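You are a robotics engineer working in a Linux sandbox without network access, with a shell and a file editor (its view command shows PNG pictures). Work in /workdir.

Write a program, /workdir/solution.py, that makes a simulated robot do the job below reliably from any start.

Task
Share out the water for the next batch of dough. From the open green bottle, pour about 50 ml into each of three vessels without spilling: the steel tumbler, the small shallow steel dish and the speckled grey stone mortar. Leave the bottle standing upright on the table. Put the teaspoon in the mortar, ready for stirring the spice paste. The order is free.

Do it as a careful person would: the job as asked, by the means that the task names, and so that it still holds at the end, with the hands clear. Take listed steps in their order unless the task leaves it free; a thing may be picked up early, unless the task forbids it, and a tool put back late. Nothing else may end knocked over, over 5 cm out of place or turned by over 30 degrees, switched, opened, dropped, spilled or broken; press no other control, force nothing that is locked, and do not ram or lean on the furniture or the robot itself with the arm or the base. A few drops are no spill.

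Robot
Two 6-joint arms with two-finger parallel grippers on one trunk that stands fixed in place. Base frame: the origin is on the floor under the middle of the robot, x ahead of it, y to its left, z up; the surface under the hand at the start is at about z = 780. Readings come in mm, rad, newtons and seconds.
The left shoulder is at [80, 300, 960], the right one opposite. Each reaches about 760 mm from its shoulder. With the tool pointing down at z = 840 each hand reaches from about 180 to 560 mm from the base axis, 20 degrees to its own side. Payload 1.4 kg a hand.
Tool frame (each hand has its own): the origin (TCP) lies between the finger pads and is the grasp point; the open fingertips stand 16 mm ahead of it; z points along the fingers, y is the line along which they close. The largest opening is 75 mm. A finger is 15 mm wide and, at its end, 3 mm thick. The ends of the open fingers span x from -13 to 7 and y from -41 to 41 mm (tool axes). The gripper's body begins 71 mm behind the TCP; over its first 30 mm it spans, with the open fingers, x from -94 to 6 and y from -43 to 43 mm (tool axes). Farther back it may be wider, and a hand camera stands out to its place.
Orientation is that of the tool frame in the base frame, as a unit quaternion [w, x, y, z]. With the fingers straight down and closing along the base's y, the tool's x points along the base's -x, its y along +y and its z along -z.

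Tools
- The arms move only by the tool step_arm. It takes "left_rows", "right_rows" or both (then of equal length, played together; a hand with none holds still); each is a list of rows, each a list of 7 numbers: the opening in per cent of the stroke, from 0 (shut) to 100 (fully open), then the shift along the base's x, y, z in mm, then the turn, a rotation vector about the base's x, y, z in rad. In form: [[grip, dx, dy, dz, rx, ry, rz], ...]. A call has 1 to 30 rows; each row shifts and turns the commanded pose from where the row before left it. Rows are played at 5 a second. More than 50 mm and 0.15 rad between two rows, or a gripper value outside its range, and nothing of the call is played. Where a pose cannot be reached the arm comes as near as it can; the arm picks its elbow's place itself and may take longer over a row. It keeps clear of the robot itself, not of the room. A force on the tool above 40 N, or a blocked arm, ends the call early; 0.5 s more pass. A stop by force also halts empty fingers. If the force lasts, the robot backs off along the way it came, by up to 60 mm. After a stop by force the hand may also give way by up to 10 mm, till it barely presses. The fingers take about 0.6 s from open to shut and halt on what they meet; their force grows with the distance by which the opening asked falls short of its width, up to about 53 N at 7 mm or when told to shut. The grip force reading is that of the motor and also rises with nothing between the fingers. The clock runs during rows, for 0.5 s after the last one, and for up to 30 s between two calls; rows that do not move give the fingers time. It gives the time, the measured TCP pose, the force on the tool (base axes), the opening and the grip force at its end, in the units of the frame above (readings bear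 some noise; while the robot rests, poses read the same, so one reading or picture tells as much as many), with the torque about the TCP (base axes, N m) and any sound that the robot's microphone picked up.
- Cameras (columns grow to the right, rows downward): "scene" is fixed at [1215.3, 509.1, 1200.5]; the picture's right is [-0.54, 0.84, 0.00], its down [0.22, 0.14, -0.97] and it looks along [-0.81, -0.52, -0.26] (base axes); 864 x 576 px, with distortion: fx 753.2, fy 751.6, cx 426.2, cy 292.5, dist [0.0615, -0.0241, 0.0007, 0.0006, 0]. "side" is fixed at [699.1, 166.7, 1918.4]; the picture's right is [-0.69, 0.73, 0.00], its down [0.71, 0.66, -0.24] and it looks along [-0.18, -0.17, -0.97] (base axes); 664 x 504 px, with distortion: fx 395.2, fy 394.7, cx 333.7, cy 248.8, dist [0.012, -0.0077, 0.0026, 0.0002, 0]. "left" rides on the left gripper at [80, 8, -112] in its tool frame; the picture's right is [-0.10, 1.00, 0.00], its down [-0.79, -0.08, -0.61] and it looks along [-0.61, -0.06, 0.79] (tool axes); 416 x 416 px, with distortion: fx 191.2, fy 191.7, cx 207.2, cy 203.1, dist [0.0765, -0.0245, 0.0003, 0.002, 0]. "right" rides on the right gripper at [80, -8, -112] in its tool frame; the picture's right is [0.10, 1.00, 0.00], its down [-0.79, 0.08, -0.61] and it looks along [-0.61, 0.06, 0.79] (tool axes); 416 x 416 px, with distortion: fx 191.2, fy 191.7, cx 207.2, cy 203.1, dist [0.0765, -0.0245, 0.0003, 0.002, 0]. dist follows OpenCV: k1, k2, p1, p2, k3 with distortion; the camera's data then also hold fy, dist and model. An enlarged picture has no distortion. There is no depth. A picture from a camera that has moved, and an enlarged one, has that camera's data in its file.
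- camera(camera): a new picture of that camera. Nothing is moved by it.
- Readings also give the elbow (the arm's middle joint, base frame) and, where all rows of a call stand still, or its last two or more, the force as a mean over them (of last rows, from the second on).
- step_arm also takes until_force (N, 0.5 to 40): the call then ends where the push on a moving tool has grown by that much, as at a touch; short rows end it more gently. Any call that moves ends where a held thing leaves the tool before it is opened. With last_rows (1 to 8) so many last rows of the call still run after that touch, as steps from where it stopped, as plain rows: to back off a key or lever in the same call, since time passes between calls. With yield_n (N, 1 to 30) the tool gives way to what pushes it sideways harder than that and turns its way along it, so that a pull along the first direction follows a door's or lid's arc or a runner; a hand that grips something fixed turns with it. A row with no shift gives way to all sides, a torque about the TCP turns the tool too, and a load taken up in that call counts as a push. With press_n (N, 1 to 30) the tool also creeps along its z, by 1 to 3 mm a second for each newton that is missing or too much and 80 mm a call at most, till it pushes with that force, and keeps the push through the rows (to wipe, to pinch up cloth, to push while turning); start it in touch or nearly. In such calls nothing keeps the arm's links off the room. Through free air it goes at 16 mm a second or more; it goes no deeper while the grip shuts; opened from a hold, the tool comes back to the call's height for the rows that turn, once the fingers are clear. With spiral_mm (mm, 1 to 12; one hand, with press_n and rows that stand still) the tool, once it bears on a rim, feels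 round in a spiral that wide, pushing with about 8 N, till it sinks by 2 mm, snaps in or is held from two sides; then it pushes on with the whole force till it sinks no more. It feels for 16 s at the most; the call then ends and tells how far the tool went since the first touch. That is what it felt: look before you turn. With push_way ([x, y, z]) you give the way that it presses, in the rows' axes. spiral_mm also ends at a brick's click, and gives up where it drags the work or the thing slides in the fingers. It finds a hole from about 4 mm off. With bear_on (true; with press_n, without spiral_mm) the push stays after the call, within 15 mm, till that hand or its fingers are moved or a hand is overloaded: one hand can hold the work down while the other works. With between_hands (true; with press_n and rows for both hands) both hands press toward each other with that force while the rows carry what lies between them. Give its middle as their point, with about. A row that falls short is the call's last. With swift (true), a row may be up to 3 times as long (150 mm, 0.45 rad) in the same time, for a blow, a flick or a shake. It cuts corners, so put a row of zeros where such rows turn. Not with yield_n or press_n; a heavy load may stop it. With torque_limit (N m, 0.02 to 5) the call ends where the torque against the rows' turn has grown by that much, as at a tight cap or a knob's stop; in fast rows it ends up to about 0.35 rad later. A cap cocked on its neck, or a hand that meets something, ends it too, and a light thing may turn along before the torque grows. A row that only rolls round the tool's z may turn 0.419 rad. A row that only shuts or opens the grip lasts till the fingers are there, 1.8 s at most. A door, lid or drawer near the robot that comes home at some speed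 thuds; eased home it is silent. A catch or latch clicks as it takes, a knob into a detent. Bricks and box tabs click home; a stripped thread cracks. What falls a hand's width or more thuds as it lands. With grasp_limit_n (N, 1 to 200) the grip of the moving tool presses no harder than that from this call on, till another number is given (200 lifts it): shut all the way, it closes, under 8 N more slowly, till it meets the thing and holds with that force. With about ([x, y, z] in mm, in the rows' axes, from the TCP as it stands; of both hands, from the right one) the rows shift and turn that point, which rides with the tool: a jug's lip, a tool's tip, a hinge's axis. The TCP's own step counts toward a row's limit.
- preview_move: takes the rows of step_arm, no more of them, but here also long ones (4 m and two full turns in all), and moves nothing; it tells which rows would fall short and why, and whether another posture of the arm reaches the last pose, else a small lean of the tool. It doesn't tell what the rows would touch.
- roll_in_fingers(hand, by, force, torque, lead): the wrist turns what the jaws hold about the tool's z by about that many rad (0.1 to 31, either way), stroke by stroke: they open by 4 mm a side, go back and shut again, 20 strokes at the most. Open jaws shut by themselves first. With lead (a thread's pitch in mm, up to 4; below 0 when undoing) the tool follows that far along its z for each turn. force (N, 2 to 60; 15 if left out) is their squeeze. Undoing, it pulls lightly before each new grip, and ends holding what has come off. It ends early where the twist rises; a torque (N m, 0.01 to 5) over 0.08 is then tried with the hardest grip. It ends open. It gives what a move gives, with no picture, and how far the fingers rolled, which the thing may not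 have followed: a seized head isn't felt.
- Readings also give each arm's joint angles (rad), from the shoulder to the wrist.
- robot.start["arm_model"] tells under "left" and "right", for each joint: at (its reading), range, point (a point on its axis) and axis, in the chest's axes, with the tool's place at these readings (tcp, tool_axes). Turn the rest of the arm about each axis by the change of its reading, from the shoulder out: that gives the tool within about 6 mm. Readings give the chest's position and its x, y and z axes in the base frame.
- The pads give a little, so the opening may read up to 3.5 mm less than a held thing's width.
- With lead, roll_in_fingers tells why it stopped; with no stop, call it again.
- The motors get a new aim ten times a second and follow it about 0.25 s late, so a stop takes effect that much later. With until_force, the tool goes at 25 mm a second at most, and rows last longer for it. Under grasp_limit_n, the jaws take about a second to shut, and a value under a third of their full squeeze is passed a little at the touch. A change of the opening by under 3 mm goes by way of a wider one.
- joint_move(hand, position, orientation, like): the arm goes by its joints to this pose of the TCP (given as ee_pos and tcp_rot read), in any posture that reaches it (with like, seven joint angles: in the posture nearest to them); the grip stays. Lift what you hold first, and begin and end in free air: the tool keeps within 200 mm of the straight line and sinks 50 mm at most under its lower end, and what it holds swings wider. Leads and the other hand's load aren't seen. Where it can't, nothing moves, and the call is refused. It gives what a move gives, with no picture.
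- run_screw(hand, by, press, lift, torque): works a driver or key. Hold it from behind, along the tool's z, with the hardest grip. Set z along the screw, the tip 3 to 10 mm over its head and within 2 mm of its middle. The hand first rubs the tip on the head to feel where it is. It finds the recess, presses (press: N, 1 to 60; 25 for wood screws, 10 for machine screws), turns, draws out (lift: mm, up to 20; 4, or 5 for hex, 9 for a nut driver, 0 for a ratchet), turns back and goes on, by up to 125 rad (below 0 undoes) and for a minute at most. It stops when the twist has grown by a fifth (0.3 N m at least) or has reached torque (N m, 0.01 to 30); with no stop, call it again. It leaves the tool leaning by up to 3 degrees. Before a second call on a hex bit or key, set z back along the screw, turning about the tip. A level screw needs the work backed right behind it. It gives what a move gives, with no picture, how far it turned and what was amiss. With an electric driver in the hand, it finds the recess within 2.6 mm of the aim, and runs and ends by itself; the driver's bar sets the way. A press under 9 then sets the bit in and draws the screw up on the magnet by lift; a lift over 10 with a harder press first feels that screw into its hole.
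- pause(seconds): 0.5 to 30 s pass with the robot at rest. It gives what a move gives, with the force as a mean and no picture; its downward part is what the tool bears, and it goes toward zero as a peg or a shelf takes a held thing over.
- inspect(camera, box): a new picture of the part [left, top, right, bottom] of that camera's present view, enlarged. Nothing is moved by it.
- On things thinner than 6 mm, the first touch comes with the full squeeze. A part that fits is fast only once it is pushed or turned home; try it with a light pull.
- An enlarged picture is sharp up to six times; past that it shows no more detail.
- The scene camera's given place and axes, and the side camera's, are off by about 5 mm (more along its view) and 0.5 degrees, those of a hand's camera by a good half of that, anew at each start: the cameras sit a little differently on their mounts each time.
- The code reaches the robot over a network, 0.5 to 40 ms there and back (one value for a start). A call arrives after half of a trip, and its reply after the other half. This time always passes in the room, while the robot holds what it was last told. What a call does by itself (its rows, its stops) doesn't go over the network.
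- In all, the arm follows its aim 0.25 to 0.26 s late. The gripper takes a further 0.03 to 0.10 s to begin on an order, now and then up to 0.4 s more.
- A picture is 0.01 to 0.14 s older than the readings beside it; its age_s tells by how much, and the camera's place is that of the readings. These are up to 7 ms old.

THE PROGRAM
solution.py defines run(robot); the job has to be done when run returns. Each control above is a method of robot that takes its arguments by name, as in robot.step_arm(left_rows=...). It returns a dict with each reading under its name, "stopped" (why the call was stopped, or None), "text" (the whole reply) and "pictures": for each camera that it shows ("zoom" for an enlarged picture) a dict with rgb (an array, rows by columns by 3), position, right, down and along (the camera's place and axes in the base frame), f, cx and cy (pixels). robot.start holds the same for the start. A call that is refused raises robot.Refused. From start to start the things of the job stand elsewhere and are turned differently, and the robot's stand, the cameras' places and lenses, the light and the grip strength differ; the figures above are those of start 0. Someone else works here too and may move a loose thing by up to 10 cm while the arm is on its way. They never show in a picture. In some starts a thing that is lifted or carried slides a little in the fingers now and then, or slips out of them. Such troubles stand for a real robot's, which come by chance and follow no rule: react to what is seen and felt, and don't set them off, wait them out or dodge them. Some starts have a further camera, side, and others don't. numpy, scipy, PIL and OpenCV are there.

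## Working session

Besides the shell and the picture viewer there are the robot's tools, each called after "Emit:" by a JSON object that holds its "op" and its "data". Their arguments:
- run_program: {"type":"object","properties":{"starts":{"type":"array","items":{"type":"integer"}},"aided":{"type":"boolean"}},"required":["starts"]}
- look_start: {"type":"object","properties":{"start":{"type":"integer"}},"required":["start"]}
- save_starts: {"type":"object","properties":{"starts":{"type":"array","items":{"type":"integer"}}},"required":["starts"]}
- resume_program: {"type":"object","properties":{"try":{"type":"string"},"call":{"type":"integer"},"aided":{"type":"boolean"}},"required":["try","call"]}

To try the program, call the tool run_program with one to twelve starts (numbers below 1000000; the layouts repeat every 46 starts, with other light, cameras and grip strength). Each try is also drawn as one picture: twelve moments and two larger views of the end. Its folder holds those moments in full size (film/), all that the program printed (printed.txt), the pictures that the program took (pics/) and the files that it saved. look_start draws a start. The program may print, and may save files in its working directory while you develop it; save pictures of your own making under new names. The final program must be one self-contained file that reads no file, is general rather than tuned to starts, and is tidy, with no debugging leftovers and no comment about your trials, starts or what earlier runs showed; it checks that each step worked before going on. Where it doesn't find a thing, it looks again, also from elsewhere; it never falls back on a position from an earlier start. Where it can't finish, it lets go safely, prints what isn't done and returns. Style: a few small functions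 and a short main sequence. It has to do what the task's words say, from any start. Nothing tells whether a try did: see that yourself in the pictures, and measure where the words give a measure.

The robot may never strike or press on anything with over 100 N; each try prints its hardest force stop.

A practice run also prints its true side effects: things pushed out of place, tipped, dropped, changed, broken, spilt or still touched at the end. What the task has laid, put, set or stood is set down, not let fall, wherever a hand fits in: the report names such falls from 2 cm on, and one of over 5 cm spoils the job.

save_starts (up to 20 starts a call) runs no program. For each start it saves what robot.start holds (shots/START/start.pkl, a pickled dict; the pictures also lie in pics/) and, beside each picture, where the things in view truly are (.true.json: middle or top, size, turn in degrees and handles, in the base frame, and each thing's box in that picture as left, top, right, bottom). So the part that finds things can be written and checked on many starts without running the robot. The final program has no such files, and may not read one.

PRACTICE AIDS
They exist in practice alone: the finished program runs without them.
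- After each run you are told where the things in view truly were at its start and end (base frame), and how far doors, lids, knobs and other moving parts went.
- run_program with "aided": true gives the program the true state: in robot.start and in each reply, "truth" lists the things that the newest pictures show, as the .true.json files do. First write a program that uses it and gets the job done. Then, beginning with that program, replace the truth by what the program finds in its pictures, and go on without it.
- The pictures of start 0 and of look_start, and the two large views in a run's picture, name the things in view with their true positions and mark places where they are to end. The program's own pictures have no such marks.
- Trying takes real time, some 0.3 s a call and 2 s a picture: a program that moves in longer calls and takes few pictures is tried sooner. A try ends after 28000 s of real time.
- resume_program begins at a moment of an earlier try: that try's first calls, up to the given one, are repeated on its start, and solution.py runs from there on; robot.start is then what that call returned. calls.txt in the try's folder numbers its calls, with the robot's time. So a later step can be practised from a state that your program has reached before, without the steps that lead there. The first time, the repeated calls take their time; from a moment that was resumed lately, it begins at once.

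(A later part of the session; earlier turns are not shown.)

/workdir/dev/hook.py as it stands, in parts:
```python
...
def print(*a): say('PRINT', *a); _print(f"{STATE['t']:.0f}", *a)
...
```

Emit:
{"op": "run_program", "data": {"starts": [49,50,52,53,55,56,58,59,63,64,65,68], "aided": true}}

```text
start 49: the program ran to its end; ended at 455 s after 317 calls; force stops 0; side effects: none; picture: runs/022_start49/film.png
truly, at the start (base frame, mm): green water bottle middle [438.0, -166.0, 907.0], turned -17.0 degrees; steel tumbler middle [610.0, -122.0, 828.0], turned 150.0 degrees; small steel dish middle [389.0, 73.0, 795.0], turned -71.0 degrees; mortar middle [402.0, -458.0, 825.0], turned 102.0 degrees; work table top [805.0, 350.0, 780.0], turned -90.0 degrees; teaspoon middle [317.0, -316.0, 787.0], turned 148.0 degrees; bottle cap middle [330.0, -40.0, 789.0], turned -90.0 degrees; striped board middle [672.0, 359.0, 788.0], turned -73.0 degrees; kitchen scale tare button middle [654.0, -455.0, 799.0], slid to -0.0 (shut 0.0, open 2.0); dough strand middle [710.0, 355.0, 798.0]; kitchen scale middle [740.0, -400.0, 789.0], turned -90.0 degrees; dough scrap middle [726.0, 84.0, 794.0]; dough lump middle [780.0, 138.0, 812.0]; steel mixing bowl middle [785.0, 98.0, 821.0], turned -90.0 degrees; dough ring middle [828.0, 394.0, 786.0]
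truly, at the end (base frame, mm): green water bottle middle [557.0, 11.0, 907.0], turned 25.0 degrees; steel tumbler middle [610.0, -122.0, 828.0], turned 150.0 degrees; small steel dish middle [389.0, 73.0, 795.0], turned -71.0 degrees; mortar middle [402.0, -458.0, 825.0], turned 102.0 degrees; work table top [805.0, 350.0, 780.0], turned -90.0 degrees; teaspoon middle [367.0, -450.0, 856.0], turned -5.0 degrees; pail lid middle [600.0, 770.0, 1048.0], turned -90.0 degrees
truly, parts that move: kitchen scale tare button slides from 0 (shut) to 2 (open) mm: -0 at the start, -0 to -0 on the way, -0 at the end
414 spoon: the spoon has shifted in the fingers
455 real 1525 p c Lr 179 m 143 m 130 t 97 t 83 d 48 d 33 Sr in=True

start 50: the program ran to its end; ended at 582 s after 432 calls; force stops 0; side effects: none; picture: runs/022_start50/film.png
truly, at the start (base frame, mm): green water bottle middle [308.0, -184.0, 907.0], turned 146.0 degrees; steel tumbler middle [717.0, -203.0, 828.0], turned 49.0 degrees; small steel dish middle [430.0, 145.0, 795.0], turned 39.0 degrees; mortar middle [469.0, -465.0, 825.0], turned -82.0 degrees; work table top [805.0, 350.0, 780.0], turned -90.0 degrees; teaspoon middle [334.0, -372.0, 787.0], turned -82.0 degrees; bottle cap middle [330.0, -40.0, 789.0], turned -90.0 degrees; striped board middle [672.0, 359.0, 788.0], turned -73.0 degrees; kitchen scale tare button middle [654.0, -455.0, 799.0], slid to -0.0 (shut 0.0, open 2.0); dough strand middle [710.0, 355.0, 798.0]; kitchen scale middle [740.0, -400.0, 789.0], turned -90.0 degrees; dough scrap middle [726.0, 84.0, 794.0]; dough lump middle [780.0, 138.0, 812.0]; steel mixing bowl middle [785.0, 98.0, 821.0], turned -90.0 degrees; dough ring middle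 [828.0, 394.0, 786.0]
truly, at the end (base frame, mm): green water bottle middle [492.0, -41.0, 907.0], turned 175.0 degrees; steel tumbler middle [717.0, -203.0, 828.0], turned 49.0 degrees; small steel dish middle [430.0, 145.0, 795.0], turned 39.0 degrees; mortar middle [469.0, -465.0, 825.0], turned -82.0 degrees; work table top [805.0, 350.0, 780.0], turned -90.0 degrees; teaspoon middle [496.0, -441.0, 856.0], turned -133.0 degrees; pail lid middle [600.0, 770.0, 1048.0], turned -90.0 degrees
truly, parts that move: kitchen scale tare button slides from 0 (shut) to 2 (open) mm: -0 at the start, -0 to -0 on the way, -0 at the end
582 real 1926 p c LrN Lr 183 m 165 m 144 m 134 t 112 t 93 t 84 d 56 d 39 d 24 Sr in=True

start 52: the program ran to its end; ended at 650 s after 485 calls; force stops 0; side effects: none; picture: runs/022_start52/film.png
truly, at the start (base frame, mm): green water bottle middle [425.0, -228.0, 907.0], turned 82.0 degrees; steel tumbler middle [657.0, -199.0, 828.0], turned 38.0 degrees; small steel dish middle [481.0, 101.0, 795.0], turned -158.0 degrees; mortar middle [443.0, -399.0, 825.0], turned 73.0 degrees; work table top [805.0, 350.0, 780.0], turned -90.0 degrees; teaspoon middle [322.0, -334.0, 787.0], turned -81.0 degrees; kitchen scale tare button middle [654.0, -455.0, 799.0], slid to -0.0 (shut 0.0, open 2.0); kitchen scale middle [740.0, -400.0, 789.0], turned -90.0 degrees; striped board middle [672.0, 359.0, 788.0], turned -73.0 degrees; bottle cap middle [330.0, -40.0, 789.0], turned -90.0 degrees; dough strand middle [710.0, 355.0, 798.0]; dough scrap middle [726.0, 84.0, 794.0]; dough lump middle [780.0, 138.0, 812.0]; steel mixing bowl middle [785.0, 98.0, 821.0], turned -90.0 degrees
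truly, at the end (base frame, mm): green water bottle middle [540.0, -106.0, 907.0], turned 139.0 degrees; steel tumbler middle [657.0, -199.0, 828.0], turned 38.0 degrees; small steel dish middle [481.0, 101.0, 795.0], turned -158.0 degrees; mortar middle [443.0, -399.0, 825.0], turned 73.0 degrees; work table top [805.0, 350.0, 780.0], turned -90.0 degrees; teaspoon middle [477.0, -418.0, 858.0], turned 150.0 degrees
truly, parts that move: kitchen scale tare button slides from 0 (shut) to 2 (open) mm: -0 at the start, -0 to -0 on the way, -0 at the end
650 real 2045 p c Lr 180 m 178 Lr m 149 m 135 m 128 t 104 t 86 t 81 Lr d 48 d 27 Sr in=True

start 53: the program ran to its end; ended at 607 s after 432 calls; force stops 0; side effects: none; picture: runs/022_start53/film.png
truly, at the start (base frame, mm): green water bottle middle [275.0, -125.0, 907.0], turned -16.0 degrees; steel tumbler middle [625.0, -171.0, 828.0], turned 151.0 degrees; small steel dish middle [431.0, -16.0, 795.0], turned -161.0 degrees; mortar middle [452.0, -289.0, 825.0], turned -145.0 degrees; work table top [755.0, 350.0, 780.0], turned -90.0 degrees; teaspoon middle [247.0, -353.0, 787.0], turned -82.0 degrees; striped board middle [622.0, 359.0, 788.0], turned -73.0 degrees; bottle cap middle [280.0, -40.0, 789.0], turned -90.0 degrees; dough strand middle [660.0, 355.0, 798.0]; hanging ring middle [572.0, 513.0, 785.0], turned to -0.4 degrees (shut -1.0, open 100.0); kitchen scale tare button middle [604.0, -455.0, 799.0], slid to -0.0 (shut 0.0, open 2.0); dough scrap middle [676.0, 84.0, 794.0]; dough lump middle [730.0, 138.0, 812.0]; steel mixing bowl middle [735.0, 98.0, 821.0], turned -90.0 degrees; kitchen scale middle [690.0, -400.0, 789.0], turned -90.0 degrees; dough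 ring middle [781.0, 466.0, 786.0]
truly, at the end (base frame, mm): green water bottle middle [454.0, 153.0, 907.0], turned 59.0 degrees; steel tumbler middle [625.0, -171.0, 828.0], turned 151.0 degrees; small steel dish middle [431.0, -16.0, 795.0], turned -160.0 degrees; mortar middle [452.0, -289.0, 825.0], turned -145.0 degrees; work table top [755.0, 350.0, 780.0], turned -90.0 degrees; teaspoon middle [453.0, -329.0, 859.0], turned 106.0 degrees; pail lid middle [550.0, 770.0, 1048.0], turned -90.0 degrees
truly, parts that move: hanging ring turns from -1 (shut) to 100 (open) degrees: -0.4 at the start, -0.4 to -0.4 on the way, -0.4 at the end; kitchen scale tare button slides from 0 (shut) to 2 (open) mm: -0 at the start, -0 to -0 on the way, -0 at the end
542 spoon: the right arm was stopped (stopped in row 6 (right hand): the held thing left the tool; the commanded pose is now the measured one)
607 real 1911 p c Ll 178 m 162 m 132 t 114 t 88 t 82 Ll d 50 d 31 Sr in=True

start 55: the program ran to its end; ended at 591 s after 428 calls; force stops 0; side effects: none; picture: runs/022_start55/film.png
truly, at the start (base frame, mm): green water bottle middle [344.0, -145.0, 907.0], turned -144.0 degrees; steel tumbler middle [675.0, -161.0, 828.0], turned -106.0 degrees; small steel dish middle [474.0, -1.0, 795.0], turned 66.0 degrees; mortar middle [444.0, -454.0, 825.0], turned 87.0 degrees; work table top [805.0, 350.0, 780.0], turned -90.0 degrees; teaspoon middle [390.0, -304.0, 787.0], turned 124.0 degrees; bottle cap middle [330.0, -40.0, 789.0], turned -90.0 degrees; striped board middle [672.0, 359.0, 788.0], turned -73.0 degrees; kitchen scale tare button middle [654.0, -455.0, 799.0], slid to -0.0 (shut 0.0, open 2.0); hanging ring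 middle [622.0, 513.0, 785.0], turned to -0.4 degrees (shut -1.0, open 100.0); dough strand middle [710.0, 355.0, 798.0]; kitchen scale middle [740.0, -400.0, 789.0], turned -90.0 degrees; dough scrap middle [726.0, 84.0, 794.0]; dough lump middle [780.0, 138.0, 812.0]; steel mixing bowl middle [785.0, 98.0, 821.0], turned -90.0 degrees
truly, at the end (base frame, mm): green water bottle middle [353.0, 135.0, 907.0], turned -146.0 degrees; steel tumbler middle [675.0, -161.0, 828.0], turned -106.0 degrees; small steel dish middle [474.0, -1.0, 795.0], turned 66.0 degrees; mortar middle [444.0, -454.0, 825.0], turned 87.0 degrees; work table top [805.0, 350.0, 780.0], turned -90.0 degrees; teaspoon middle [470.0, -427.0, 857.0], turned -136.0 degrees
truly, parts that move: kitchen scale tare button slides from 0 (shut) to 2 (open) mm: -0 at the start, -0 to -0 on the way, -0 at the end; hanging ring turns from -1 (shut) to 100 (open) degrees: -0.4 at the start, -0.4 to -0.4 on the way, -0.4 at the end
591 real 1854 p c Lr 182 m 154 m 136 t 106 t 92 tx Lr t 90 d 65 d 44 Sr Sr in=True

start 56: the program ran to its end; ended at 667 s after 507 calls; force stops 0; side effects: none; picture: runs/022_start56/film.png
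truly, at the start (base frame, mm): green water bottle middle [424.0, -82.0, 907.0], turned -125.0 degrees; steel tumbler middle [577.0, -96.0, 828.0], turned 23.0 degrees; small steel dish middle [516.0, 50.0, 795.0], turned -118.0 degrees; mortar middle [471.0, -258.0, 825.0], turned 74.0 degrees; work table top [755.0, 400.0, 780.0], turned -90.0 degrees; teaspoon middle [267.0, -362.0, 787.0], turned 167.0 degrees; striped board middle [622.0, 409.0, 788.0], turned -73.0 degrees; dough strand middle [660.0, 405.0, 798.0]; bottle cap middle [280.0, 10.0, 789.0], turned -90.0 degrees; hanging ring middle [572.0, 563.0, 785.0], turned to -0.4 degrees (shut -1.0, open 100.0); kitchen scale tare button middle [604.0, -405.0, 799.0], slid to -0.0 (shut 0.0, open 2.0); dough scrap middle [676.0, 134.0, 794.0]; dough lump middle [730.0, 188.0, 812.0]; steel mixing bowl middle [735.0, 148.0, 821.0], turned -90.0 degrees; kitchen scale middle [690.0, -350.0, 789.0], turned -90.0 degrees; dough ring middle [785.0, 421.0, 786.0]
truly, at the end (base frame, mm): green water bottle middle [323.0, 181.0, 907.0], turned -120.0 degrees; steel tumbler middle [577.0, -96.0, 828.0], turned 23.0 degrees; small steel dish middle [516.0, 50.0, 795.0], turned -118.0 degrees; mortar middle [471.0, -258.0, 825.0], turned 74.0 degrees; work table top [755.0, 400.0, 780.0], turned -90.0 degrees; teaspoon middle [476.0, -291.0, 855.0], turned 106.0 degrees
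truly, parts that move: hanging ring turns from -1 (shut) to 100 (open) degrees: -0.4 at the start, -0.4 to -0.4 on the way, -0.4 at the end; kitchen scale tare button slides from 0 (shut) to 2 (open) mm: -0 at the start, -0 to -0 on the way, -0 at the end
297 tumbler: the bottle has slipped
609 spoon: the right arm was stopped (stopped in row 6 (right hand): the held thing left the tool; the commanded pose is now the measured one)
668 real 1982 p c Lr 183 m 155 m 138 m 127 t 98 Lr t 84 t 77 d 53 dx Lr d 24 Sr in=True

start 58: the program ran to its end; ended at 552 s after 391 calls; force stops 0; side effects: none; picture: runs/022_start58/film.png
truly, at the start (base frame, mm): green water bottle middle [432.0, -223.0, 907.0], turned -114.0 degrees; steel tumbler middle [457.0, -12.0, 828.0], turned 85.0 degrees; small steel dish middle [442.0, 121.0, 795.0], turned 59.0 degrees; mortar middle [432.0, -411.0, 825.0], turned 127.0 degrees; teaspoon middle [272.0, -314.0, 787.0], turned 46.0 degrees; kitchen scale tare button middle [604.0, -405.0, 799.0], slid to -0.0 (shut 0.0, open 2.0); kitchen scale middle [690.0, -350.0, 789.0], turned -90.0 degrees; striped board middle [622.0, 409.0, 788.0], turned -73.0 degrees; dough strand middle [660.0, 405.0, 798.0]; bottle cap middle [280.0, 10.0, 789.0], turned -90.0 degrees; hanging ring middle [572.0, 563.0, 785.0], turned to -0.4 degrees (shut -1.0, open 100.0); dough scrap middle [676.0, 134.0, 794.0]; dough lump middle [730.0, 188.0, 812.0]; steel mixing bowl middle [735.0, 148.0, 821.0], turned -90.0 degrees; dough ring middle [785.0, 421.0, 786.0]; dough ring middle [778.0, 444.0, 786.0]
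truly, at the end (base frame, mm): green water bottle middle [567.0, -117.0, 907.0], turned -76.0 degrees; steel tumbler middle [457.0, -12.0, 828.0], turned 85.0 degrees; small steel dish middle [442.0, 121.0, 795.0], turned 59.0 degrees; mortar middle [432.0, -411.0, 825.0], turned 127.0 degrees; teaspoon middle [459.0, -381.0, 859.0], turned -138.0 degrees
truly, parts that move: kitchen scale tare button slides from 0 (shut) to 2 (open) mm: -0 at the start, -0 to -0 on the way, -0 at the end; hanging ring turns from -1 (shut) to 100 (open) degrees: -0.4 at the start, -0.4 to -0.4 on the way, -0.4 at the end
552 real 1874 p c Lr 181 m 155 m 140 m 133 t 125 t 100 t 85 d 63 d 38 Sr in=True

start 59: the program ran to its end; ended at 666 s after 485 calls; force stops 0; side effects: none; picture: runs/022_start59/film.png
truly, at the start (base frame, mm): green water bottle middle [331.0, -145.0, 907.0], turned -158.0 degrees; steel tumbler middle [502.0, -56.0, 828.0], turned 142.0 degrees; small steel dish middle [514.0, 67.0, 795.0], turned 79.0 degrees; mortar middle [530.0, -442.0, 825.0], turned -27.0 degrees; work table top [805.0, 350.0, 780.0], turned -90.0 degrees; teaspoon middle [308.0, -258.0, 787.0], turned 33.0 degrees; bottle cap middle [330.0, -40.0, 789.0], turned -90.0 degrees; striped board middle [672.0, 359.0, 788.0], turned -73.0 degrees; kitchen scale tare button middle [654.0, -455.0, 799.0], slid to -0.0 (shut 0.0, open 2.0); hanging ring middle [622.0, 513.0, 785.0], turned to -0.4 degrees (shut -1.0, open 100.0); dough strand middle [710.0, 355.0, 798.0]; kitchen scale middle [740.0, -400.0, 789.0], turned -90.0 degrees; dough scrap middle [726.0, 84.0, 794.0]; dough lump middle [780.0, 138.0, 812.0]; steel mixing bowl middle [785.0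, 98.0, 821.0], turned -90.0 degrees
truly, at the end (base frame, mm): green water bottle middle [610.0, -190.0, 907.0], turned 164.0 degrees; steel tumbler middle [502.0, -56.0, 828.0], turned 142.0 degrees; small steel dish middle [514.0, 67.0, 795.0], turned 79.0 degrees; mortar middle [530.0, -442.0, 825.0], turned -27.0 degrees; work table top [805.0, 350.0, 780.0], turned -90.0 degrees; teaspoon middle [501.0, -437.0, 853.0], turned 11.0 degrees
truly, parts that move: kitchen scale tare button slides from 0 (shut) to 2 (open) mm: -0 at the start, -0 to -0 on the way, -0 at the end; hanging ring turns from -1 (shut) to 100 (open) degrees: -0.4 at the start, -0.4 to -0.4 on the way, -0.4 at the end
532 spoon: the spoon is not in the fingers
545 spoon: the spoon has been moved
584 spoon: the spoon has shifted in the fingers
599 spoon: the spoon has shifted in the fingers
666 real 2014 p c LrN Lr 179 m 157 m 130 t 101 t 88 t 81 Lr d 49 d 32 Sr in=True

start 63: the program ran to its end; ended at 563 s after 432 calls; force stops 0; side effects: none; picture: runs/022_start63/film.png
truly, at the start (base frame, mm): green water bottle middle [347.0, 252.0, 907.0], turned -152.0 degrees; steel tumbler middle [639.0, 379.0, 828.0], turned -101.0 degrees; small steel dish middle [433.0, 354.0, 795.0], turned 157.0 degrees; mortar middle [581.0, -10.0, 825.0], turned -54.0 degrees; work table top [322.0, 817.0, 780.0], turned -45.0 degrees; teaspoon middle [369.0, 6.0, 787.0], turned 131.0 degrees; bottle cap middle [262.0, 205.0, 789.0], turned -45.0 degrees; dough scrap middle [454.0, 572.0, 794.0]; steel mixing bowl middle [486.0, 625.0, 821.0], turned -45.0 degrees; dough lump middle [454.0, 649.0, 812.0]; kitchen scale middle [806.0, 240.0, 789.0], turned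 -45.0 degrees; kitchen scale tare button middle [784.0, 141.0, 799.0], slid to -0.0 (shut 0.0, open 2.0)
truly, at the end (base frame, mm): green water bottle middle [561.0, 248.0, 907.0], turned -162.0 degrees; steel tumbler middle [639.0, 379.0, 828.0], turned -101.0 degrees; small steel dish middle [433.0, 354.0, 795.0], turned 157.0 degrees; mortar middle [581.0, -10.0, 825.0], turned -54.0 degrees; work table top [322.0, 817.0, 780.0], turned -45.0 degrees; teaspoon middle [619.0, 4.0, 858.0], turned -144.0 degrees
truly, parts that move: kitchen scale tare button slides from 0 (shut) to 2 (open) mm: -0 at the start, -0 to -0 on the way, -0 at the end
563 real 1908 p p c LlN Ll 182 m 154 m 138 m 132 t 116 t 92 t 86 d 58 d 38 Sr in=True

start 64: the program ran to its end; ended at 625 s after 450 calls; force stops 0; side effects: none; picture: runs/022_start64/film.png
truly, at the start (base frame, mm): green water bottle middle [286.0, -134.0, 907.0], turned -161.0 degrees; steel tumbler middle [527.0, 101.0, 828.0], turned -150.0 degrees; small steel dish middle [405.0, 45.0, 795.0], turned -78.0 degrees; mortar middle [468.0, -213.0, 825.0], turned 7.0 degrees; work table top [755.0, 500.0, 780.0], turned -90.0 degrees; teaspoon middle [283.0, -236.0, 787.0], turned -2.0 degrees; kitchen scale tare button middle [604.0, -305.0, 799.0], slid to -0.0 (shut 0.0, open 2.0); bottle cap middle [280.0, 110.0, 789.0], turned -90.0 degrees; dough scrap middle [676.0, 234.0, 794.0]; kitchen scale middle [690.0, -250.0, 789.0], turned -90.0 degrees; striped board middle [622.0, 509.0, 788.0], turned -73.0 degrees; dough lump middle [730.0, 288.0, 812.0]; dough strand middle [660.0, 505.0, 798.0]; steel mixing bowl middle [735.0, 248.0, 821.0], turned -90.0 degrees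; hanging ring middle [572.0, 663.0, 785.0], turned to -0.4 degrees (shut -1.0, open 100.0)
truly, at the end (base frame, mm): green water bottle middle [457.0, 275.0, 907.0], turned -54.0 degrees; steel tumbler middle [527.0, 101.0, 828.0], turned -150.0 degrees; small steel dish middle [405.0, 45.0, 795.0], turned -78.0 degrees; mortar middle [468.0, -213.0, 825.0], turned 7.0 degrees; work table top [755.0, 500.0, 780.0], turned -90.0 degrees; teaspoon middle [486.0, -247.0, 858.0], turned 119.0 degrees
truly, parts that move: kitchen scale tare button slides from 0 (shut) to 2 (open) mm: -0 at the start, -0 to -0 on the way, -0 at the end; hanging ring turns from -1 (shut) to 100 (open) degrees: -0.4 at the start, -0.4 to -0.4 on the way, -0.4 at the end
625 real 1926 p c Ll 181 m 160 m 140 m 130 tx Ll t 106 t 81 d 45 d 32 Sr Sr in=True

start 65: the program ran to its end; ended at 660 s after 501 calls; force stops 0; side effects: none; picture: runs/022_start65/film.png
truly, at the start (base frame, mm): green water bottle middle [367.0, -118.0, 907.0], turned -154.0 degrees; steel tumbler middle [531.0, -50.0, 828.0], turned -19.0 degrees; small steel dish middle [397.0, 137.0, 795.0], turned -20.0 degrees; mortar middle [464.0, -440.0, 825.0], turned 137.0 degrees; work table top [755.0, 400.0, 780.0], turned -90.0 degrees; teaspoon middle [272.0, -109.0, 787.0], turned -87.0 degrees; kitchen scale tare button middle [604.0, -405.0, 799.0], slid to -0.0 (shut 0.0, open 2.0); striped board middle [622.0, 409.0, 788.0], turned -73.0 degrees; dough strand middle [660.0, 405.0, 798.0]; kitchen scale middle [690.0, -350.0, 789.0], turned -90.0 degrees; bottle cap middle [280.0, 10.0, 789.0], turned -90.0 degrees; hanging ring middle [572.0, 563.0, 785.0], turned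 to -0.4 degrees (shut -1.0, open 100.0); dough scrap middle [676.0, 134.0, 794.0]; dough lump middle [730.0, 188.0, 812.0]; steel mixing bowl middle [735.0, 148.0, 821.0], turned -90.0 degrees; dough ring middle [785.0, 421.0, 786.0]
truly, at the end (base frame, mm): green water bottle middle [553.0, -178.0, 907.0], turned 161.0 degrees; steel tumbler middle [531.0, -50.0, 828.0], turned -18.0 degrees; small steel dish middle [397.0, 137.0, 795.0], turned -20.0 degrees; mortar middle [464.0, -440.0, 825.0], turned 137.0 degrees; work table top [755.0, 400.0, 780.0], turned -90.0 degrees; teaspoon middle [476.0, -404.0, 858.0], turned -106.0 degrees
truly, parts that move: kitchen scale tare button slides from 0 (shut) to 2 (open) mm: -0 at the start, -0 to -0 on the way, -0 at the end; hanging ring turns from -1 (shut) to 100 (open) degrees: -0.4 at the start, -0.4 to -0.4 on the way, -0.4 at the end
642 spoon: the spoon is not to be seen in the mortar
660 real 2033 p c p c Lr 183 m 155 m 142 m 137 t 107 Lr t 95 t 89 d 62 d 45 d 30 Lr Sr in=False in=True

start 68: the program ran to its end; ended at 491 s after 357 calls; force stops 0; side effects: none; picture: runs/022_start68/film.png
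truly, at the start (base frame, mm): green water bottle middle [465.0, -183.0, 907.0], turned 83.0 degrees; steel tumbler middle [604.0, -217.0, 828.0], turned -158.0 degrees; small steel dish middle [445.0, 56.0, 795.0], turned -24.0 degrees; mortar middle [473.0, -440.0, 825.0], turned -127.0 degrees; work table top [805.0, 300.0, 780.0], turned -90.0 degrees; teaspoon middle [296.0, -300.0, 787.0], turned -121.0 degrees; bottle cap middle [330.0, -90.0, 789.0], turned -90.0 degrees; striped board middle [672.0, 309.0, 788.0], turned -73.0 degrees; hanging ring middle [622.0, 463.0, 785.0], turned to -0.4 degrees (shut -1.0, open 100.0); dough strand middle [710.0, 305.0, 798.0]; kitchen scale tare button middle [654.0, -505.0, 799.0], slid to -0.0 (shut 0.0, open 2.0); kitchen scale middle [740.0, -450.0, 789.0], turned -90.0 degrees; dough scrap middle [726.0, 34.0, 794.0]; dough lump middle [780.0, 88.0, 812.0]; dough ring middle [824.0, 369.0, 786.0]; dough ring middle [828.0, 344.0, 786.0]
truly, at the end (base frame, mm): green water bottle middle [487.0, -134.0, 907.0], turned 97.0 degrees; steel tumbler middle [604.0, -217.0, 828.0], turned -158.0 degrees; small steel dish middle [445.0, 56.0, 795.0], turned -24.0 degrees; mortar middle [473.0, -440.0, 825.0], turned -127.0 degrees; work table top [805.0, 300.0, 780.0], turned -90.0 degrees; teaspoon middle [504.0, -457.0, 856.0], turned 151.0 degrees; pail lid middle [600.0, 720.0, 1048.0], turned -90.0 degrees
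truly, parts that move: hanging ring turns from -1 (shut) to 100 (open) degrees: -0.4 at the start, -0.4 to -0.4 on the way, -0.4 at the end; kitchen scale tare button slides from 0 (shut) to 2 (open) mm: -0 at the start, -0 to -0 on the way, -0 at the end
491 real 1807 p c Lr 181 m 158 m 140 m 133 t 103 t 87 d 60 d 42 d 36 Sr in=True
```

```bash
cd /workdir; cat > dev/t_goes.py <<'E'
import re,sys,glob
import numpy as np
rows=[]
for d in sorted(sum([glob.glob(f'runs/{r}_start*') for r in sys.argv[1:]],[])):
    L=open(d+'/log.txt').read().split('\n'); cur=None; lev=[]; k={}
    for l in L:
        m=re.search(r'TIP (\w+) (\w+) goal ([\d.]+) lead (\S+) spin (\S+) head (\S+) h (\S+) from ([\d.]+) model ([\d.]+) course (\[.*?\]) (\[.*?\])',l)
        if m: cur=m; lev=[]
        m=re.search(r'level (\w+) ([\d.]+)',l)
        if m: lev.append(float(m[2]))
        m=re.search(r'GAUGE ([\d.]+)',l)
        if m and cur:
            k[cur[1]]=k.get(cur[1],0)+1
            rows.append((d[5:],cur[1],k[cur[1]],float(cur[8]),float(cur[3]),float(cur[9]),float(m[1]),float(cur[4]),cur[5],eval(cur[11])[-1],eval(cur[10])[-1],lev)); cur=None
for r in sorted(rows,key=lambda r:r[4]):
    if r[4]<62: print(*r, 'ERR %.1f'%(r[6]-r[5]))
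E
python3 dev/t_goes.py 017 021 022
```

```text
021_start26 dish 2 35.1 21.3 20.4 15.9 0.85 -45 104.57 5.8 [8.25, 5.0, 6.5, 3.75] ERR -4.5
017_start26 dish 2 41.0 26.6 26.0 25.0 0.8 -45 102.26 5.1 [9.0, 7.25] ERR -1.0
021_start48 dish 2 42.9 29.2 29.8 25.0 0.95 -75 101.62 4.8 [8.5, 7.75] ERR -4.8
021_start25 dish 2 45.9 29.6 29.7 22.1 0.55 -60 102.04 4.5 [10.75, 7.5, 8.25, 7.25] ERR -7.6
021_start34 dish 2 45.4 31.0 30.5 26.4 0.8 -75 101.86 4.9 [8.75, 8.25] ERR -4.1
022_start64 dish 2 45.4 32.3 32.9 31.7 0.95 75 101.04 4.2 [4.5, 9.75, 11.5, 10.0] ERR -1.2
022_start56 dish 2 53.4 32.8 30.5 24.5 -0.1 60 102.74 5.5 [11.25, 8.0, 11.0, 8.0] ERR -6.0
021_start26 dish 1 69.2 33.2 33.1 35.1 1.1 -45 100.95 7.8 [11.5, 10.0] ERR 2.0
017_start32 dish 2 48.4 33.3 33.3 32.2 0.65 -60 101.06 4.8 [9.0, 11.0] ERR -1.1
022_start52 dish 2 48.4 33.3 31.6 27.4 0.65 -75 101.48 4.9 [9.5, 7.0, 8.75, 8.75] ERR -4.2
022_start50 dish 3 39.0 33.6 33.8 24.5 0.3 -75 101.21 2.6 [8.75, 7.25] ERR -9.3
022_start59 dish 2 49.4 34.0 33.1 31.7 0.55 75 101.28 4.9 [10.0, 9.75] ERR -1.4
017_start8 dish 2 47.9 34.5 34.2 36.0 0.85 -75 100.94 4.0 [4.0, 11.0, 8.25, 11.0] ERR 1.8
022_start49 dish 2 47.9 34.5 35.1 33.1 0.95 -75 100.36 4.1 [9.75, 10.75] ERR -2.0
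022_start53 dish 2 49.9 34.5 34.4 31.2 0.7 75 100.93 4.7 [9.25, 10.25] ERR -3.2
017_start25 dish 3 42.4 36.1 35.8 22.1 0.55 -60 101.11 2.7 [12.0, 7.25, 11.25, 7.5] ERR -13.7
017_start11 dish 2 51.4 36.3 36.1 34.1 0.7 -60 100.4 4.7 [9.75, 11.25] ERR -2.0
017_start21 dish 2 49.4 36.3 35.9 32.6 0.95 -75 100.37 3.5 [4.25, 7.5, 10.75, 9.5] ERR -3.3
022_start68 dish 3 42.4 37.1 36.3 36.5 0.25 75 100.82 2.5 [11.0, 11.25] ERR 0.2
017_start15 dish 2 54.3 37.7 38.4 37.5 0.65 -75 100.15 4.3 [12.0, 10.75] ERR -0.9
021_start30 dish 2 55.3 37.7 38.9 35.5 0.4 -60 100.78 4.3 [3.75, 11.25, 12.0, 10.5] ERR -3.4
022_start50 dish 2 56.3 38.1 37.8 39.0 0.3 -75 100.61 4.8 [12.25, 11.25] ERR 1.2
017_start26 dish 1 74.2 38.2 38.5 41.0 1.1 -45 99.67 6.9 [12.0, 12.5] ERR 2.5
017_start27 dish 2 55.3 38.4 37.5 37.0 0.6 -60 100.56 4.9 [11.0, 11.5] ERR -0.5
022_start65 dish 3 45.4 39.1 39.5 30.2 0.3 -60 100.71 2.7 [12.0, 8.75, 9.5, 9.5] ERR -9.3
017_start20 dish 2 59.3 39.4 39.6 37.5 0.25 -60 100.39 4.6 [12.5, 10.25] ERR -2.1
017_start14 dish 3 47.9 40.0 40.1 33.6 0.4 -75 100.56 2.6 [10.5, 8.0, 10.25, 13.5] ERR -6.5
017_start25 dish 2 57.3 40.0 41.9 42.4 0.55 -60 100.03 4.2 [13.5, 11.75] ERR 0.5
017_start16 dish 2 55.8 40.1 41.0 39.0 0.75 -75 99.59 3.8 [12.0, 11.5] ERR -2.0
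021_start25 dish 1 76.2 40.2 40.5 45.9 1.1 -60 99.64 6.7 [14.5, 12.5] ERR 5.4
022_start63 dish 2 58.3 40.4 39.8 38.0 0.5 75 100.42 4.7 [4.0, 11.75, 12.25, 11.25] ERR -1.8
021_start51 dish 2 56.8 40.8 41.2 37.0 0.65 -75 100.13 4.3 [11.0, 11.5] ERR -4.2
022_start58 dish 2 63.3 41.1 40.0 38.5 -0.1 75 100.83 5.6 [4.75, 11.75, 11.5, 12.0] ERR -1.5
021_start48 dish 1 77.2 41.2 41.8 42.9 1.1 -75 99.25 7.0 [13.25, 12.25] ERR 1.1
022_start56 dish 1 77.2 41.2 40.9 53.4 1.1 60 99.35 7.2 [16.0, 14.75] ERR 12.5
022_start68 dish 2 60.3 41.7 41.6 42.4 0.25 75 100.52 4.7 [12.5, 12.75] ERR 0.8
021_start34 dish 1 78.6 42.6 42.9 45.4 1.1 -75 99.1 7.1 [13.5, 13.25] ERR 2.5
022_start65 dish 2 61.8 43.5 43.5 45.4 0.35 -60 100.17 3.9 [13.75, 11.25, 13.0, 5.0] ERR 1.9
017_start32 dish 1 80.6 44.6 44.1 48.4 1.1 -60 99.42 6.9 [14.75, 13.5] ERR 4.3
022_start52 dish 1 80.6 44.6 44.2 48.4 1.1 -75 98.68 7.2 [13.75, 14.5] ERR 4.2
022_start64 dish 1 80.6 44.6 44.5 45.4 1.1 75 99.05 6.6 [6.25, 13.25, 15.25, 13.5] ERR 0.9
017_start14 dish 2 63.8 44.8 45.3 47.9 0.45 -75 99.63 4.2 [13.0, 15.0] ERR 2.6
022_start59 dish 1 81.1 45.1 43.9 49.4 1.1 75 98.79 7.3 [15.25, 13.5] ERR 5.5
022_start55 dish 2 64.8 45.2 45.3 44.4 0.35 -60 99.69 4.2 [14.0, 12.25] ERR -0.9
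022_start53 dish 1 81.6 45.6 45.6 49.9 1.1 75 98.55 6.9 [15.25, 13.75] ERR 4.3
017_start8 dish 1 82.6 46.6 45.7 47.9 1.1 -75 98.58 6.9 [13.75, 14.25] ERR 2.2
022_start49 dish 1 82.6 46.6 46.9 47.9 1.1 -75 98.89 6.7 [13.5, 14.5] ERR 1.0
017_start11 dish 1 83.6 47.6 46.9 51.4 1.1 -60 98.87 6.2 [15.5, 14.25] ERR 4.5
021_start30 dish 1 83.6 47.6 47.6 55.3 1.1 -60 98.33 6.3 [16.0, 15.75] ERR 7.7
022_start50 dish 1 83.6 47.6 47.6 56.3 1.1 -75 98.43 6.3 [16.75, 15.5] ERR 8.7
017_start15 dish 1 84.1 48.1 49.0 54.3 1.1 -75 98.43 5.2 [16.25, 15.0] ERR 5.3
017_start20 dish 1 84.1 48.1 48.8 59.3 1.1 -60 98.23 6.1 [17.0, 16.75] ERR 10.5
017_start21 dish 1 84.6 48.6 48.2 49.4 1.1 -75 98.15 5.8 [5.25, 14.5, 14.75, 14.25] ERR 1.2
017_start27 dish 1 84.6 48.6 49.3 55.3 1.1 -60 98.35 6.5 [15.5, 16.25] ERR 6.0
022_start58 dish 1 84.6 48.6 48.7 63.3 1.1 75 98.1 6.5 [17.5, 18.25] ERR 14.6
017_start25 dish 1 86.1 50.1 50.4 57.3 1.1 -60 97.94 5.9 [17.5, 15.25] ERR 6.9
022_start63 dish 1 86.1 50.1 51.1 58.3 1.1 75 97.83 6.2 [17.25, 16.0] ERR 7.2
017_start16 dish 1 87.1 51.1 51.3 55.8 1.1 -75 98.02 5.4 [16.25, 15.75] ERR 4.5
022_start68 dish 1 87.1 51.1 49.6 60.3 1.1 75 98.0 6.2 [17.5, 16.75] ERR 10.7
021_start51 dish 1 87.6 51.6 51.1 56.8 1.1 -75 98.03 6.3 [15.5, 17.0] ERR 5.7
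022_start65 dish 1 89.1 53.1 52.0 61.8 1.1 -60 97.63 6.2 [18.25, 16.75] ERR 9.8
017_start14 dish 1 90.0 54.0 54.8 63.8 1.1 -75 97.78 5.3 [18.0, 13.75, 17.5, 18.0] ERR 9.0
022_start55 dish 1 90.0 54.0 54.5 64.8 1.1 -60 97.76 5.7 [18.75, 17.75] ERR 10.3
```

```bash
cd /workdir; for s in 53 56; do echo == $s; awk '/lift_spoon/{f=1} f' runs/022_start$s/log.txt | cut -c1-230 | head -40; done; echo == 59;  tail -95 runs/022_start59/log.txt | cut -c1-200
```

```text
== 53
568 lift_spoon right 6
580   settle r [ 468.2 -346.9  995.8] err(tool) [0.9 0.5 2.2] [-0.4  0.1 -0.1] bias [-0.1 -0.3  0.6 -0.3  0.  -0.2]
580 examine 1.5 mortar [ 452.  -290.2  823.8] tilt 0.0 votes 0.81 true [452.0, -289.0, 825.0] yaw -145.0 tilt 0 z [780.0, 870.0] off [0.3 0.5 0.2 0.6 2.6 1.9]
580   slid by [ 4.6 -0.6] -3.0 score [27. 58.]
585   settle r [ 465.5 -341.8  994.1] err(tool) [-0.7  0.3  0.5] [-0.1  0.1 -0.1] bias [ 0.3 -1.3  0.6 -0.5  0.6  0.2]
588   settle r [ 465.  -342.   924.4] err(tool) [-0.5  0.8  0.2] [ 0.1  0.1 -0.2] bias [ 0.1  0.1  0.9 -0.7  0.3 -0.2]
589     z 899.5 lag 1.7 push 2.2
591   jaws r 40.0 29.8 [ 466.1 -342.8  900.3] err(tool) [ 1.   0.1 -0.4] [-0.3 -0.  -0.1] bias [0. 0. 0. 0. 0. 0.] call 425
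594   jaws r 100 75.0 [ 465.1 -340.7  988.2] err(tool) [-4.4  0.3  5.2] [-1.  -0.1 -0.5] bias [0. 0. 0. 0. 0. 0.] call 427
594 in mortar True true [453.0, -329.0, 859.0] yaw 106.0 tilt 53 z [798.0, 920.0] true [452.0, -289.0, 825.0] yaw -145.0 tilt 0 z [780.0, 870.0]
607 PRINT real 1911 p c Ll 178 m 162 m 132 t 114 t 88 t 82 Ll d 50 d 31 Sr in=True
== 56
636 lift_spoon right 36
646   settle r [ 485.9 -310.7  997.8] err(tool) [ 0.6 -1.2  0.5] [0.1 0.2 0.1] bias [ 0.2  0.5 -0.3 -0.2  0.6  0.1]
646 examine 2.4 mortar [ 470.3 -251.2  823.8] tilt 0.0 votes 0.89 true [471.0, -258.0, 825.0] yaw 74.0 tilt 0 z [780.0, 870.0] off [-0.1  0.4 -0.   0.9 -1.6 -1. ]
646   slid by [-0.2  1. ] 0.3 score [100. 102.]
648   settle r [ 486.8 -308.   997.8] err(tool) [0.6 1.1 1.4] [-0.1  0.5  0.2] bias [ 0.2  0.5 -0.3 -0.2  0.6  0.1]
651   settle r [ 485.6 -307.7  926.7] err(tool) [1.8 0.2 1.9] [ 0.3  0.  -0.2] bias [ 0.3 -0.6  0.2  0.2  0.7  0.2]
653     z 905.1 lag 2.8 push 2.7
655   jaws r 40.0 29.8 [ 483.7 -308.   904.6] err(tool) [ 0.2 -0.3  0.5] [ 0.  0. -0.] bias [0. 0. 0. 0. 0. 0.] call 500
658   jaws r 100 74.8 [ 486.2 -305.8  999.3] err(tool) [ 1.4  1.1 -1.2] [-0.3 -0.   0.5] bias [0. 0. 0. 0. 0. 0.] call 502
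658 in mortar True true [476.0, -291.0, 855.0] yaw 106.0 tilt 48 z [797.0, 913.0] true [471.0, -258.0, 825.0] yaw 74.0 tilt 0 z [780.0, 870.0]
668 PRINT real 1982 p c Lr 183 m 155 m 138 m 127 t 98 Lr t 84 t 77 d 53 dx Lr d 24 Sr in=True
== 59
485   slid by [-47.  -4.] -2.7 score [175. 307.]
485   slid by [-86.   -5.5] -0.1 score [149. 304.]
485 grip bottle [ 542.8  -88.7 1113.7] tilt 3.07 slide [6.3 1.2] -4.6 true [539.0, -91.0, 1113.0] yaw 170.0 tilt 3 z [984.0, 1242.0] | 
485   level None 10.0
485   level left 9.75
485 GAUGE 31.7 eq tilt 100.92 call 361
497   settle r [ 611.3 -184.8 1029.6] err(tool) [-1.2 -1.4 -0.1] [ 0.3 -0.2  0.1] bias [ 0.2  0.7 -0.6 -1.9 -0.2 -0.1]
497   slid by [1.2 1.9] 0.4 score [267. 282.]
497   slid by [-43.2  -6.2] 0.6 score [174. 282.]
497   slid by [-59.3  -4.4] 3.3 score [146. 233.]
497 grip bottle [ 609.3 -185.2 1037.6] tilt 0.72 slide [6.7 2. ] -3.7 true [605.0, -192.0, 1038.0] yaw 164.0 tilt 0 z [911.0, 1165.0] | 
499   settle r [ 613.1 -183.8  926.7] err(tool) [-3.2 -0.6  2.4] [ 0.1 -0.   0.1] bias [ 0.2  0.7 -0.6 -1.9 -0.2 -0.1]
499   slid by [-1.4 -0. ] 0.5 score [281. 283.]
499   slid by [-45.9  -7.3] 0.3 score [179. 283.]
499   slid by [-60.9  -5.4] 2.5 score [152. 227.]
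499 grip bottle [ 610.2 -184.3  935.4] tilt 0.33 slide [6.1 1.3] -4.0 true [606.0, -191.0, 935.0] yaw 164.0 tilt 0 z [808.0, 1063.0] | 
505   jaws r 100 75.1 [ 613.8 -184.1  896.2] err(tool) [ 2.5 -0.9 -0.6] [ 0.2  0.6 -0. ] bias [0. 0. 0. 0. 0. 0.] call 374
507 examine 0.4 bottle [ 614.9 -183.5  906.8] tilt 0.0 votes 1.84 true [610.0, -190.0, 907.0] yaw 164.0 tilt 0 z [780.0, 1034.0] off [-0.1  0.5  0.2 -0.3 -0.2  2. ]
516   settle r [ 273.1 -281.1  877.9] err(tool) [-1.3  1.8 -2.4] [-0.1  0.1 -0.2] bias [0. 0. 0. 0. 0. 0.]
516 examine 0.4 spoon [ 309.5 -253.1  787. ] tilt 0.0 yaw 33 votes 1.36 true [308.0, -258.0, 787.0] yaw 33.0 tilt 0 z [780.0, 794.0] off [-0.1  0.5  0.2 -0.6 -0.1  2. ]
518   settle r [ 272.  -281.2  853.6] err(tool) [-1.7  0.6 -3.1] [-0.1 -0.  -0.2] bias [0. 0. 0. 0. 0. 0.]
518 examine 0.4 spoon [ 309.9 -252.9  787. ] tilt 0.0 yaw 33 votes 1.38 true [308.0, -258.0, 787.0] yaw 33.0 tilt 0 z [780.0, 794.0] off [-0.1  0.6  0.2 -0.6 -0.2  2. ]
522   jaws r 40.0 30.0 [ 272.3 -281.   853.3] err(tool) [-1.5  0.5 -2.7] [ 0.1  0.1 -0. ] bias [0. 0. 0. 0. 0. 0.] call 385
524   settle r [ 272.5 -280.2  809.7] err(tool) [-0.9  0.4 -0.2] [ 0.2  0.1 -0.1] bias [ 0.3  0.5  0.3 -0.6  0.1  0.4]
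524     z 801.5 lag 1.0 push 1.8
525     z 795.7 lag 1.2 push 1.9
526     z 792.4 lag 0.9 push 1.5
527     z 791.5 lag 3.0 push 6.3
527     z 791.3 lag 5.8 push 10.9
528     z 791.2 lag 8.7 push 17.4
530   jaws r 0 0.0 [ 273.1 -279.   791.1] err(tool) [ 0.4  0.3 -8.6] [ 0.4  0.6 -0. ] bias [ 0.3  0.5  0.3 -0.6  0.1  0.4] call 394
532 PRINT spoon: the spoon is not in the fingers
534   jaws r 100 74.9 [ 269.7 -278.9  882. ] err(tool) [-1.1 -2.6  3.6] [ 0.8  0.1 -0.1] bias [ 0.3  0.5  0.3 -0.6  0.1  0.4] call 397
538   jaws r 100 74.9 [ 272.1 -279.6 1009.1] err(tool) [0.5 1.7 2.8] [-0.1  0.1 -0. ] bias [ 0.3  0.5  0.3 -0.6  0.1  0.4] call 399
540   jaws l 100 75.2 [ 301.1  474.5 1210.3] err(tool) [-2.1 -0.6  2.3] [ 0.1 -0.2 -0.3] bias [0. 0. 0. 0. 0. 0.] call 401
541   jaws l 100 75.2 [ 301.1  474.5 1210.3] err(tool) [-2.1 -0.6  2.3] [ 0.1 -0.2 -0.3] bias [0. 0. 0. 0. 0. 0.] call 402
545   settle r [ 274.7 -280.8  875.7] err(tool) [-0.5  2.6 -0.2] [-0.1  0.2 -0. ] bias [ 0.3  0.5  0.3 -0.6  0.1  0.4]
545 examine 41.4 spoon [ 342.9 -229.2  787. ] tilt 0.0 yaw 49 votes 0.70 true [337.0, -236.0, 785.0] yaw 51.0 tilt 155 z [765.0, 805.0] off [-0.1  0.6  0.2 -0.8  0.1  2.2]
545 PRINT spoon: the spoon has been moved
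548   jaws r 100 74.9 [ 275.2 -281.6  875.5] err(tool) [-0.5  2.5 -0.1] [-0.1  0.2 -0. ] bias [ 0.3  0.5  0.3 -0.6  0.1  0.4] call 408
552   jaws r 100 74.9 [ 276.1 -281.3 1003.5] err(tool) [0.6 1.  2.1] [ 0.3 -0.1 -0.1] bias [ 0.3  0.5  0.3 -0.6  0.1  0.4] call 410
554   jaws l 100 75.2 [ 300.8  474.5 1210. ] err(tool) [-1.8 -0.5  2.3] [ 0.1 -0.2 -0.3] bias [0. 0. 0. 0. 0. 0.] call 412
555   jaws l 100 75.2 [ 300.8  474.5 1210. ] err(tool) [-1.8 -0.5  2.3] [ 0.1 -0.2 -0.3] bias [0. 0. 0. 0. 0. 0.] call 413
560   settle r [ 309.7 -268.7  872.2] err(tool) [0.6 1.  0.7] [ 0.1 -0.2 -0. ] bias [ 0.3  0.5  0.3 -0.6  0.1  0.4]
560 examine 6.4 spoon [ 339.6 -234.7  787. ] tilt 0.0 yaw 49 votes 0.72 true [337.0, -236.0, 785.0] yaw 51.0 tilt 155 z [765.0, 805.0] off [-0.1  0.6  0.2 -0.9 -0.1  2.1]
562   settle r [ 305.1 -274.8  846.3] err(tool) [-0.9  0.3  1. ] [ 0.1 -0.5  0.3] bias [ 0.3  0.5  0.3 -0.6  0.1  0.4]
562 examine 0.3 spoon [ 339.  -234.6  787. ] tilt 0.0 yaw 48 votes 0.69 true [337.0, -236.0, 785.0] yaw 51.0 tilt 155 z [765.0, 805.0] off [-0.1  0.6  0.2 -0.9 -0.3  2. ]
565   jaws r 40.0 29.5 [ 305.4 -273.7  846.5] err(tool) [-0.6 -0.1  1.6] [ 0.4 -0.2  0.3] bias [ 0.3  0.5  0.3 -0.6  0.1  0.4] call 421
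566   settle r [ 303.9 -273.7  806.9] err(tool) [ 0.1 -0.3 -0.3] [-0.   0.2  0. ] bias [ 0.3  0.5  0.3 -0.6  0.1  0.4]
567     z 798.1 lag 0.5 push 2.3
568     z 793.0 lag 1.4 push 6.2
569     z 792.9 lag 4.3 push 10.6
569     z 792.7 lag 7.1 push 17.2
572   jaws r 0 2.2 [ 308.7 -271.8  792.5] err(tool) [ 7.3  2.  -3.9] [ 0.1  2.6 -0. ] bias [ 0.3  0.5  0.3 -0.6  0.1  0.4] call 427
574 lift_spoon right 39
584   settle r [ 582.  -422.5 1009.8] err(tool) [0.4 1.5 1. ] [-0.3  0.2 -0.1] bias [ 0.3  1.  -0.8  0.3 -0.2 -0.3]
584 examine 3.7 mortar [ 532.5 -435.6  823.8] tilt 0.0 votes 0.57 true [530.0, -442.0, 825.0] yaw -27.0 tilt 0 z [780.0, 870.0] off [ 0.   0.3 -0.  -1.   0.8  1.7]
584   slid by [0.7 4.2] 7.1 score [16. 47.]
584   slid by [6.9 0.7] -4.3 score [14. 52.]
584   slid by [-4.6 -1.8] -0.7 score [44. 58.]
584 PRINT spoon: the spoon has shifted in the fingers
590   jaws l 100 75.2 [ 433.6    2.1 1096.3] err(tool) [ 2.5 -4.2 -2.6] [ 0.1  0.4 -0.5] bias [0. 0. 0. 0. 0. 0.] call 439
591   jaws l 100 75.2 [ 433.6    2.1 1096.4] err(tool) [ 2.5 -4.2 -2.7] [ 0.1  0.4 -0.5] bias [0. 0. 0. 0. 0. 0.] call 440
599   settle r [ 473.2 -425.9  997.6] err(tool) [ 2.6 -1.6  1.2] [ 0.   0.2 -0.3] bias [ 0.5 -0.1 -0.4  0.6  1.   1.2]
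599 examine 0.8 mortar [ 533.2 -435.3  823.8] tilt 0.0 votes 0.66 true [530.0, -442.0, 825.0] yaw -27.0 tilt 0 z [780.0, 870.0] off [ 0.   0.3 -0.  -1.   0.9  1.7]
599   slid by [8.6 3.4] -12.2 score [ 2. 64.]
599   slid by [4.2 5.1] -2.5 score [ 3. 48.]
599   slid by [-20.3  -5.1] -1.2 score [-16.  30.]
599 PRINT spoon: the spoon has shifted in the fingers
604   jaws l 100 75.2 [ 459.4   79.  1056.5] err(tool) [ 3.1 -1.7 -0. ] [ 0.3  0.3 -0.8] bias [0. 0. 0. 0. 0. 0.] call 452
607   jaws l 100 75.2 [ 448.4  131.1 1152.3] err(tool) [ 1.2 -1.5  0.9] [-0.1  0.5  0.2] bias [0. 0. 0. 0. 0. 0.] call 454
628 survey dish [519.1  72.5 795. ] tilt 0.0 votes 2.11 true [514.0, 67.0, 795.0] yaw 79.0 tilt 0 z [780.0, 811.0]
628 survey tumbler [507.1 -50.1 827. ] tilt 0.0 votes 0.75 true [502.0, -56.0, 828.0] yaw 142.0 tilt 0 z [780.0, 875.0]
628 survey mortar [ 534.1 -435.8  823.8] tilt 0.0 votes 1.02 true [530.0, -442.0, 825.0] yaw -27.0 tilt 0 z [780.0, 870.0]
628 survey bottle [ 614.8 -183.7  906.8] tilt 0.0 votes 1.37 true [610.0, -190.0, 907.0] yaw 164.0 tilt 0 z [780.0, 1034.0]
628    chest [ 2.   5.7 -3.2  0.1 -1.   0. ]
628    scene [-1.9 -1.6  2.9 -0.6 -0.5 -0.2]
628    left seat [-0.3  1.1 -0.2  0.   0.  -0. ]
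628    left joints [-0.   0.3 -0.  -1.5  1.   1.7]
628    left camera [ 0.3  0.3 -1.1 -0.4 -0.2 -0.1]
628    right seat [ 0.3 -1.  -0.6 -0.  -0.  -0. ]
628    right joints [-0.1  0.6  0.1 -1.1 -0.4  2. ]
628    right camera [-0.3  0.9  0.8 -0.3  0.1 -0.3]
643   settle r [ 460.1 -427.8  996.4] err(tool) [-1.8 -0.1 -0.5] [ 0.3 -0.   0.2] bias [ 0.6  0.6 -0.3 -0.1  1.2  0.9]
643 examine 0.6 mortar [ 534.  -435.3  823.8] tilt 0.0 votes 0.59 true [530.0, -442.0, 825.0] yaw -27.0 tilt 0 z [780.0, 870.0] off [-0.   0.4 -0.  -1.3  0.8  1.6]
643   slid by [-4.2 -2.4] 0.6 score [30. 55.]
643   slid by [-2.9  4.8] 10.7 score [26. 46.]
643   slid by [-6.1 -3. ] 1.7 score [ 8. 24.]
647   settle r [ 463.5 -426.5  993.3] err(tool) [-1.6  0.1 -1.2] [0.  0.1 0.1] bias [ 0.6  0.6 -0.3 -0.1  1.2  0.9]
648   settle r [ 465.  -425.6  924. ] err(tool) [-0.6  1.6 -1.6] [ 0.1 -0.   0.1] bias [ 0.6  0.6 -0.3 -0.1  1.2  0.9]
649     z 896.8 lag 1.9 push 3.0
651   jaws r 40.0 30.3 [ 464.2 -427.1  896.6] err(tool) [-1.  -0.6  1.3] [ 0.2  0.  -0.1] bias [0. 0. 0. 0. 0. 0.] call 478
655   jaws r 100 74.6 [ 462.9 -428.   987.4] err(tool) [ 0.9 -4.6  2. ] [ 0.3  0.1 -0.5] bias [0. 0. 0. 0. 0. 0.] call 480
655 in mortar True true [501.0, -437.0, 853.0] yaw 11.0 tilt 46 z [797.0, 909.0] true [530.0, -442.0, 825.0] yaw -27.0 tilt 0 z [780.0, 870.0]
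666 PRINT real 2014 p c LrN Lr 179 m 157 m 130 t 101 t 88 t 81 Lr d 49 d 32 Sr in=True
```

```bash
cd /workdir; cat src/[a-z]_*.py > /tmp/final.py; python3 - <<'E'
import ast,re,collections
s=open('/tmp/final.py').read(); t=ast.parse(s)
names=collections.Counter(re.findall(r'[A-Za-z_]\w*',s))
print('once:',[n.name for n in ast.walk(t) if isinstance(n,(ast.FunctionDef,ast.ClassDef)) and names[n.name]<2])
st={n.id for n in ast.walk(t) if isinstance(n,ast.Name) and isinstance(n.ctx,ast.Store)}
ld={n.id for n in ast.walk(t) if isinstance(n,ast.Name) and isinstance(n.ctx,ast.Load)}
print('stored never loaded',st-ld)
ast_={n.attr for n in ast.walk(t) if isinstance(n,ast.Attribute) and isinstance(n.ctx,ast.Store)}
ald={n.attr for n in ast.walk(t) if isinstance(n,ast.Attribute) and isinstance(n.ctx,ast.Load)}
print('attrs',ast_-ald)
for f in ast.walk(t):
    if isinstance(f,ast.FunctionDef):
        l={n.id for n in ast.walk(f) if isinstance(n,ast.Name) and isinstance(n.ctx,ast.Load)}
        u=[a.arg for a in f.args.args if a.arg not in l and a.arg!='self']+[n.id for n in ast.walk(f) if isinstance(n,ast.Name) and isinstance(n.ctx,ast.Store) and n.id not in l and n.id!='_']
        if u: print(f.name,u)
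print(sorted(((f.end_lineno-f.lineno+1,f.name) for f in ast.walk(t) if isinstance(f,ast.FunctionDef)),reverse=True)[:12])
print(max(len(l) for l in s.split('\n')), sum(len(l)>130 for l in s.split('\n')))
E
grep -n -iE "\b(start [0-9]|trial|try |tried|earlier run|debug|truth|open\()" /tmp/final.py
```

```text
once: ['__getitem__']
stored never loaded {'_', 'yaws', 'core'}
attrs set()
[(37, 'adjust'), (32, 'tip'), (23, 'survey'), (23, 'lower_spoon'), (23, 'follow'), (22, 'pour'), (22, 'lift_bottle'), (21, 'examine_grip'), (21, 'back_off'), (19, 'travel'), (19, 'picture'), (19, 'map_table')]
147 16
```

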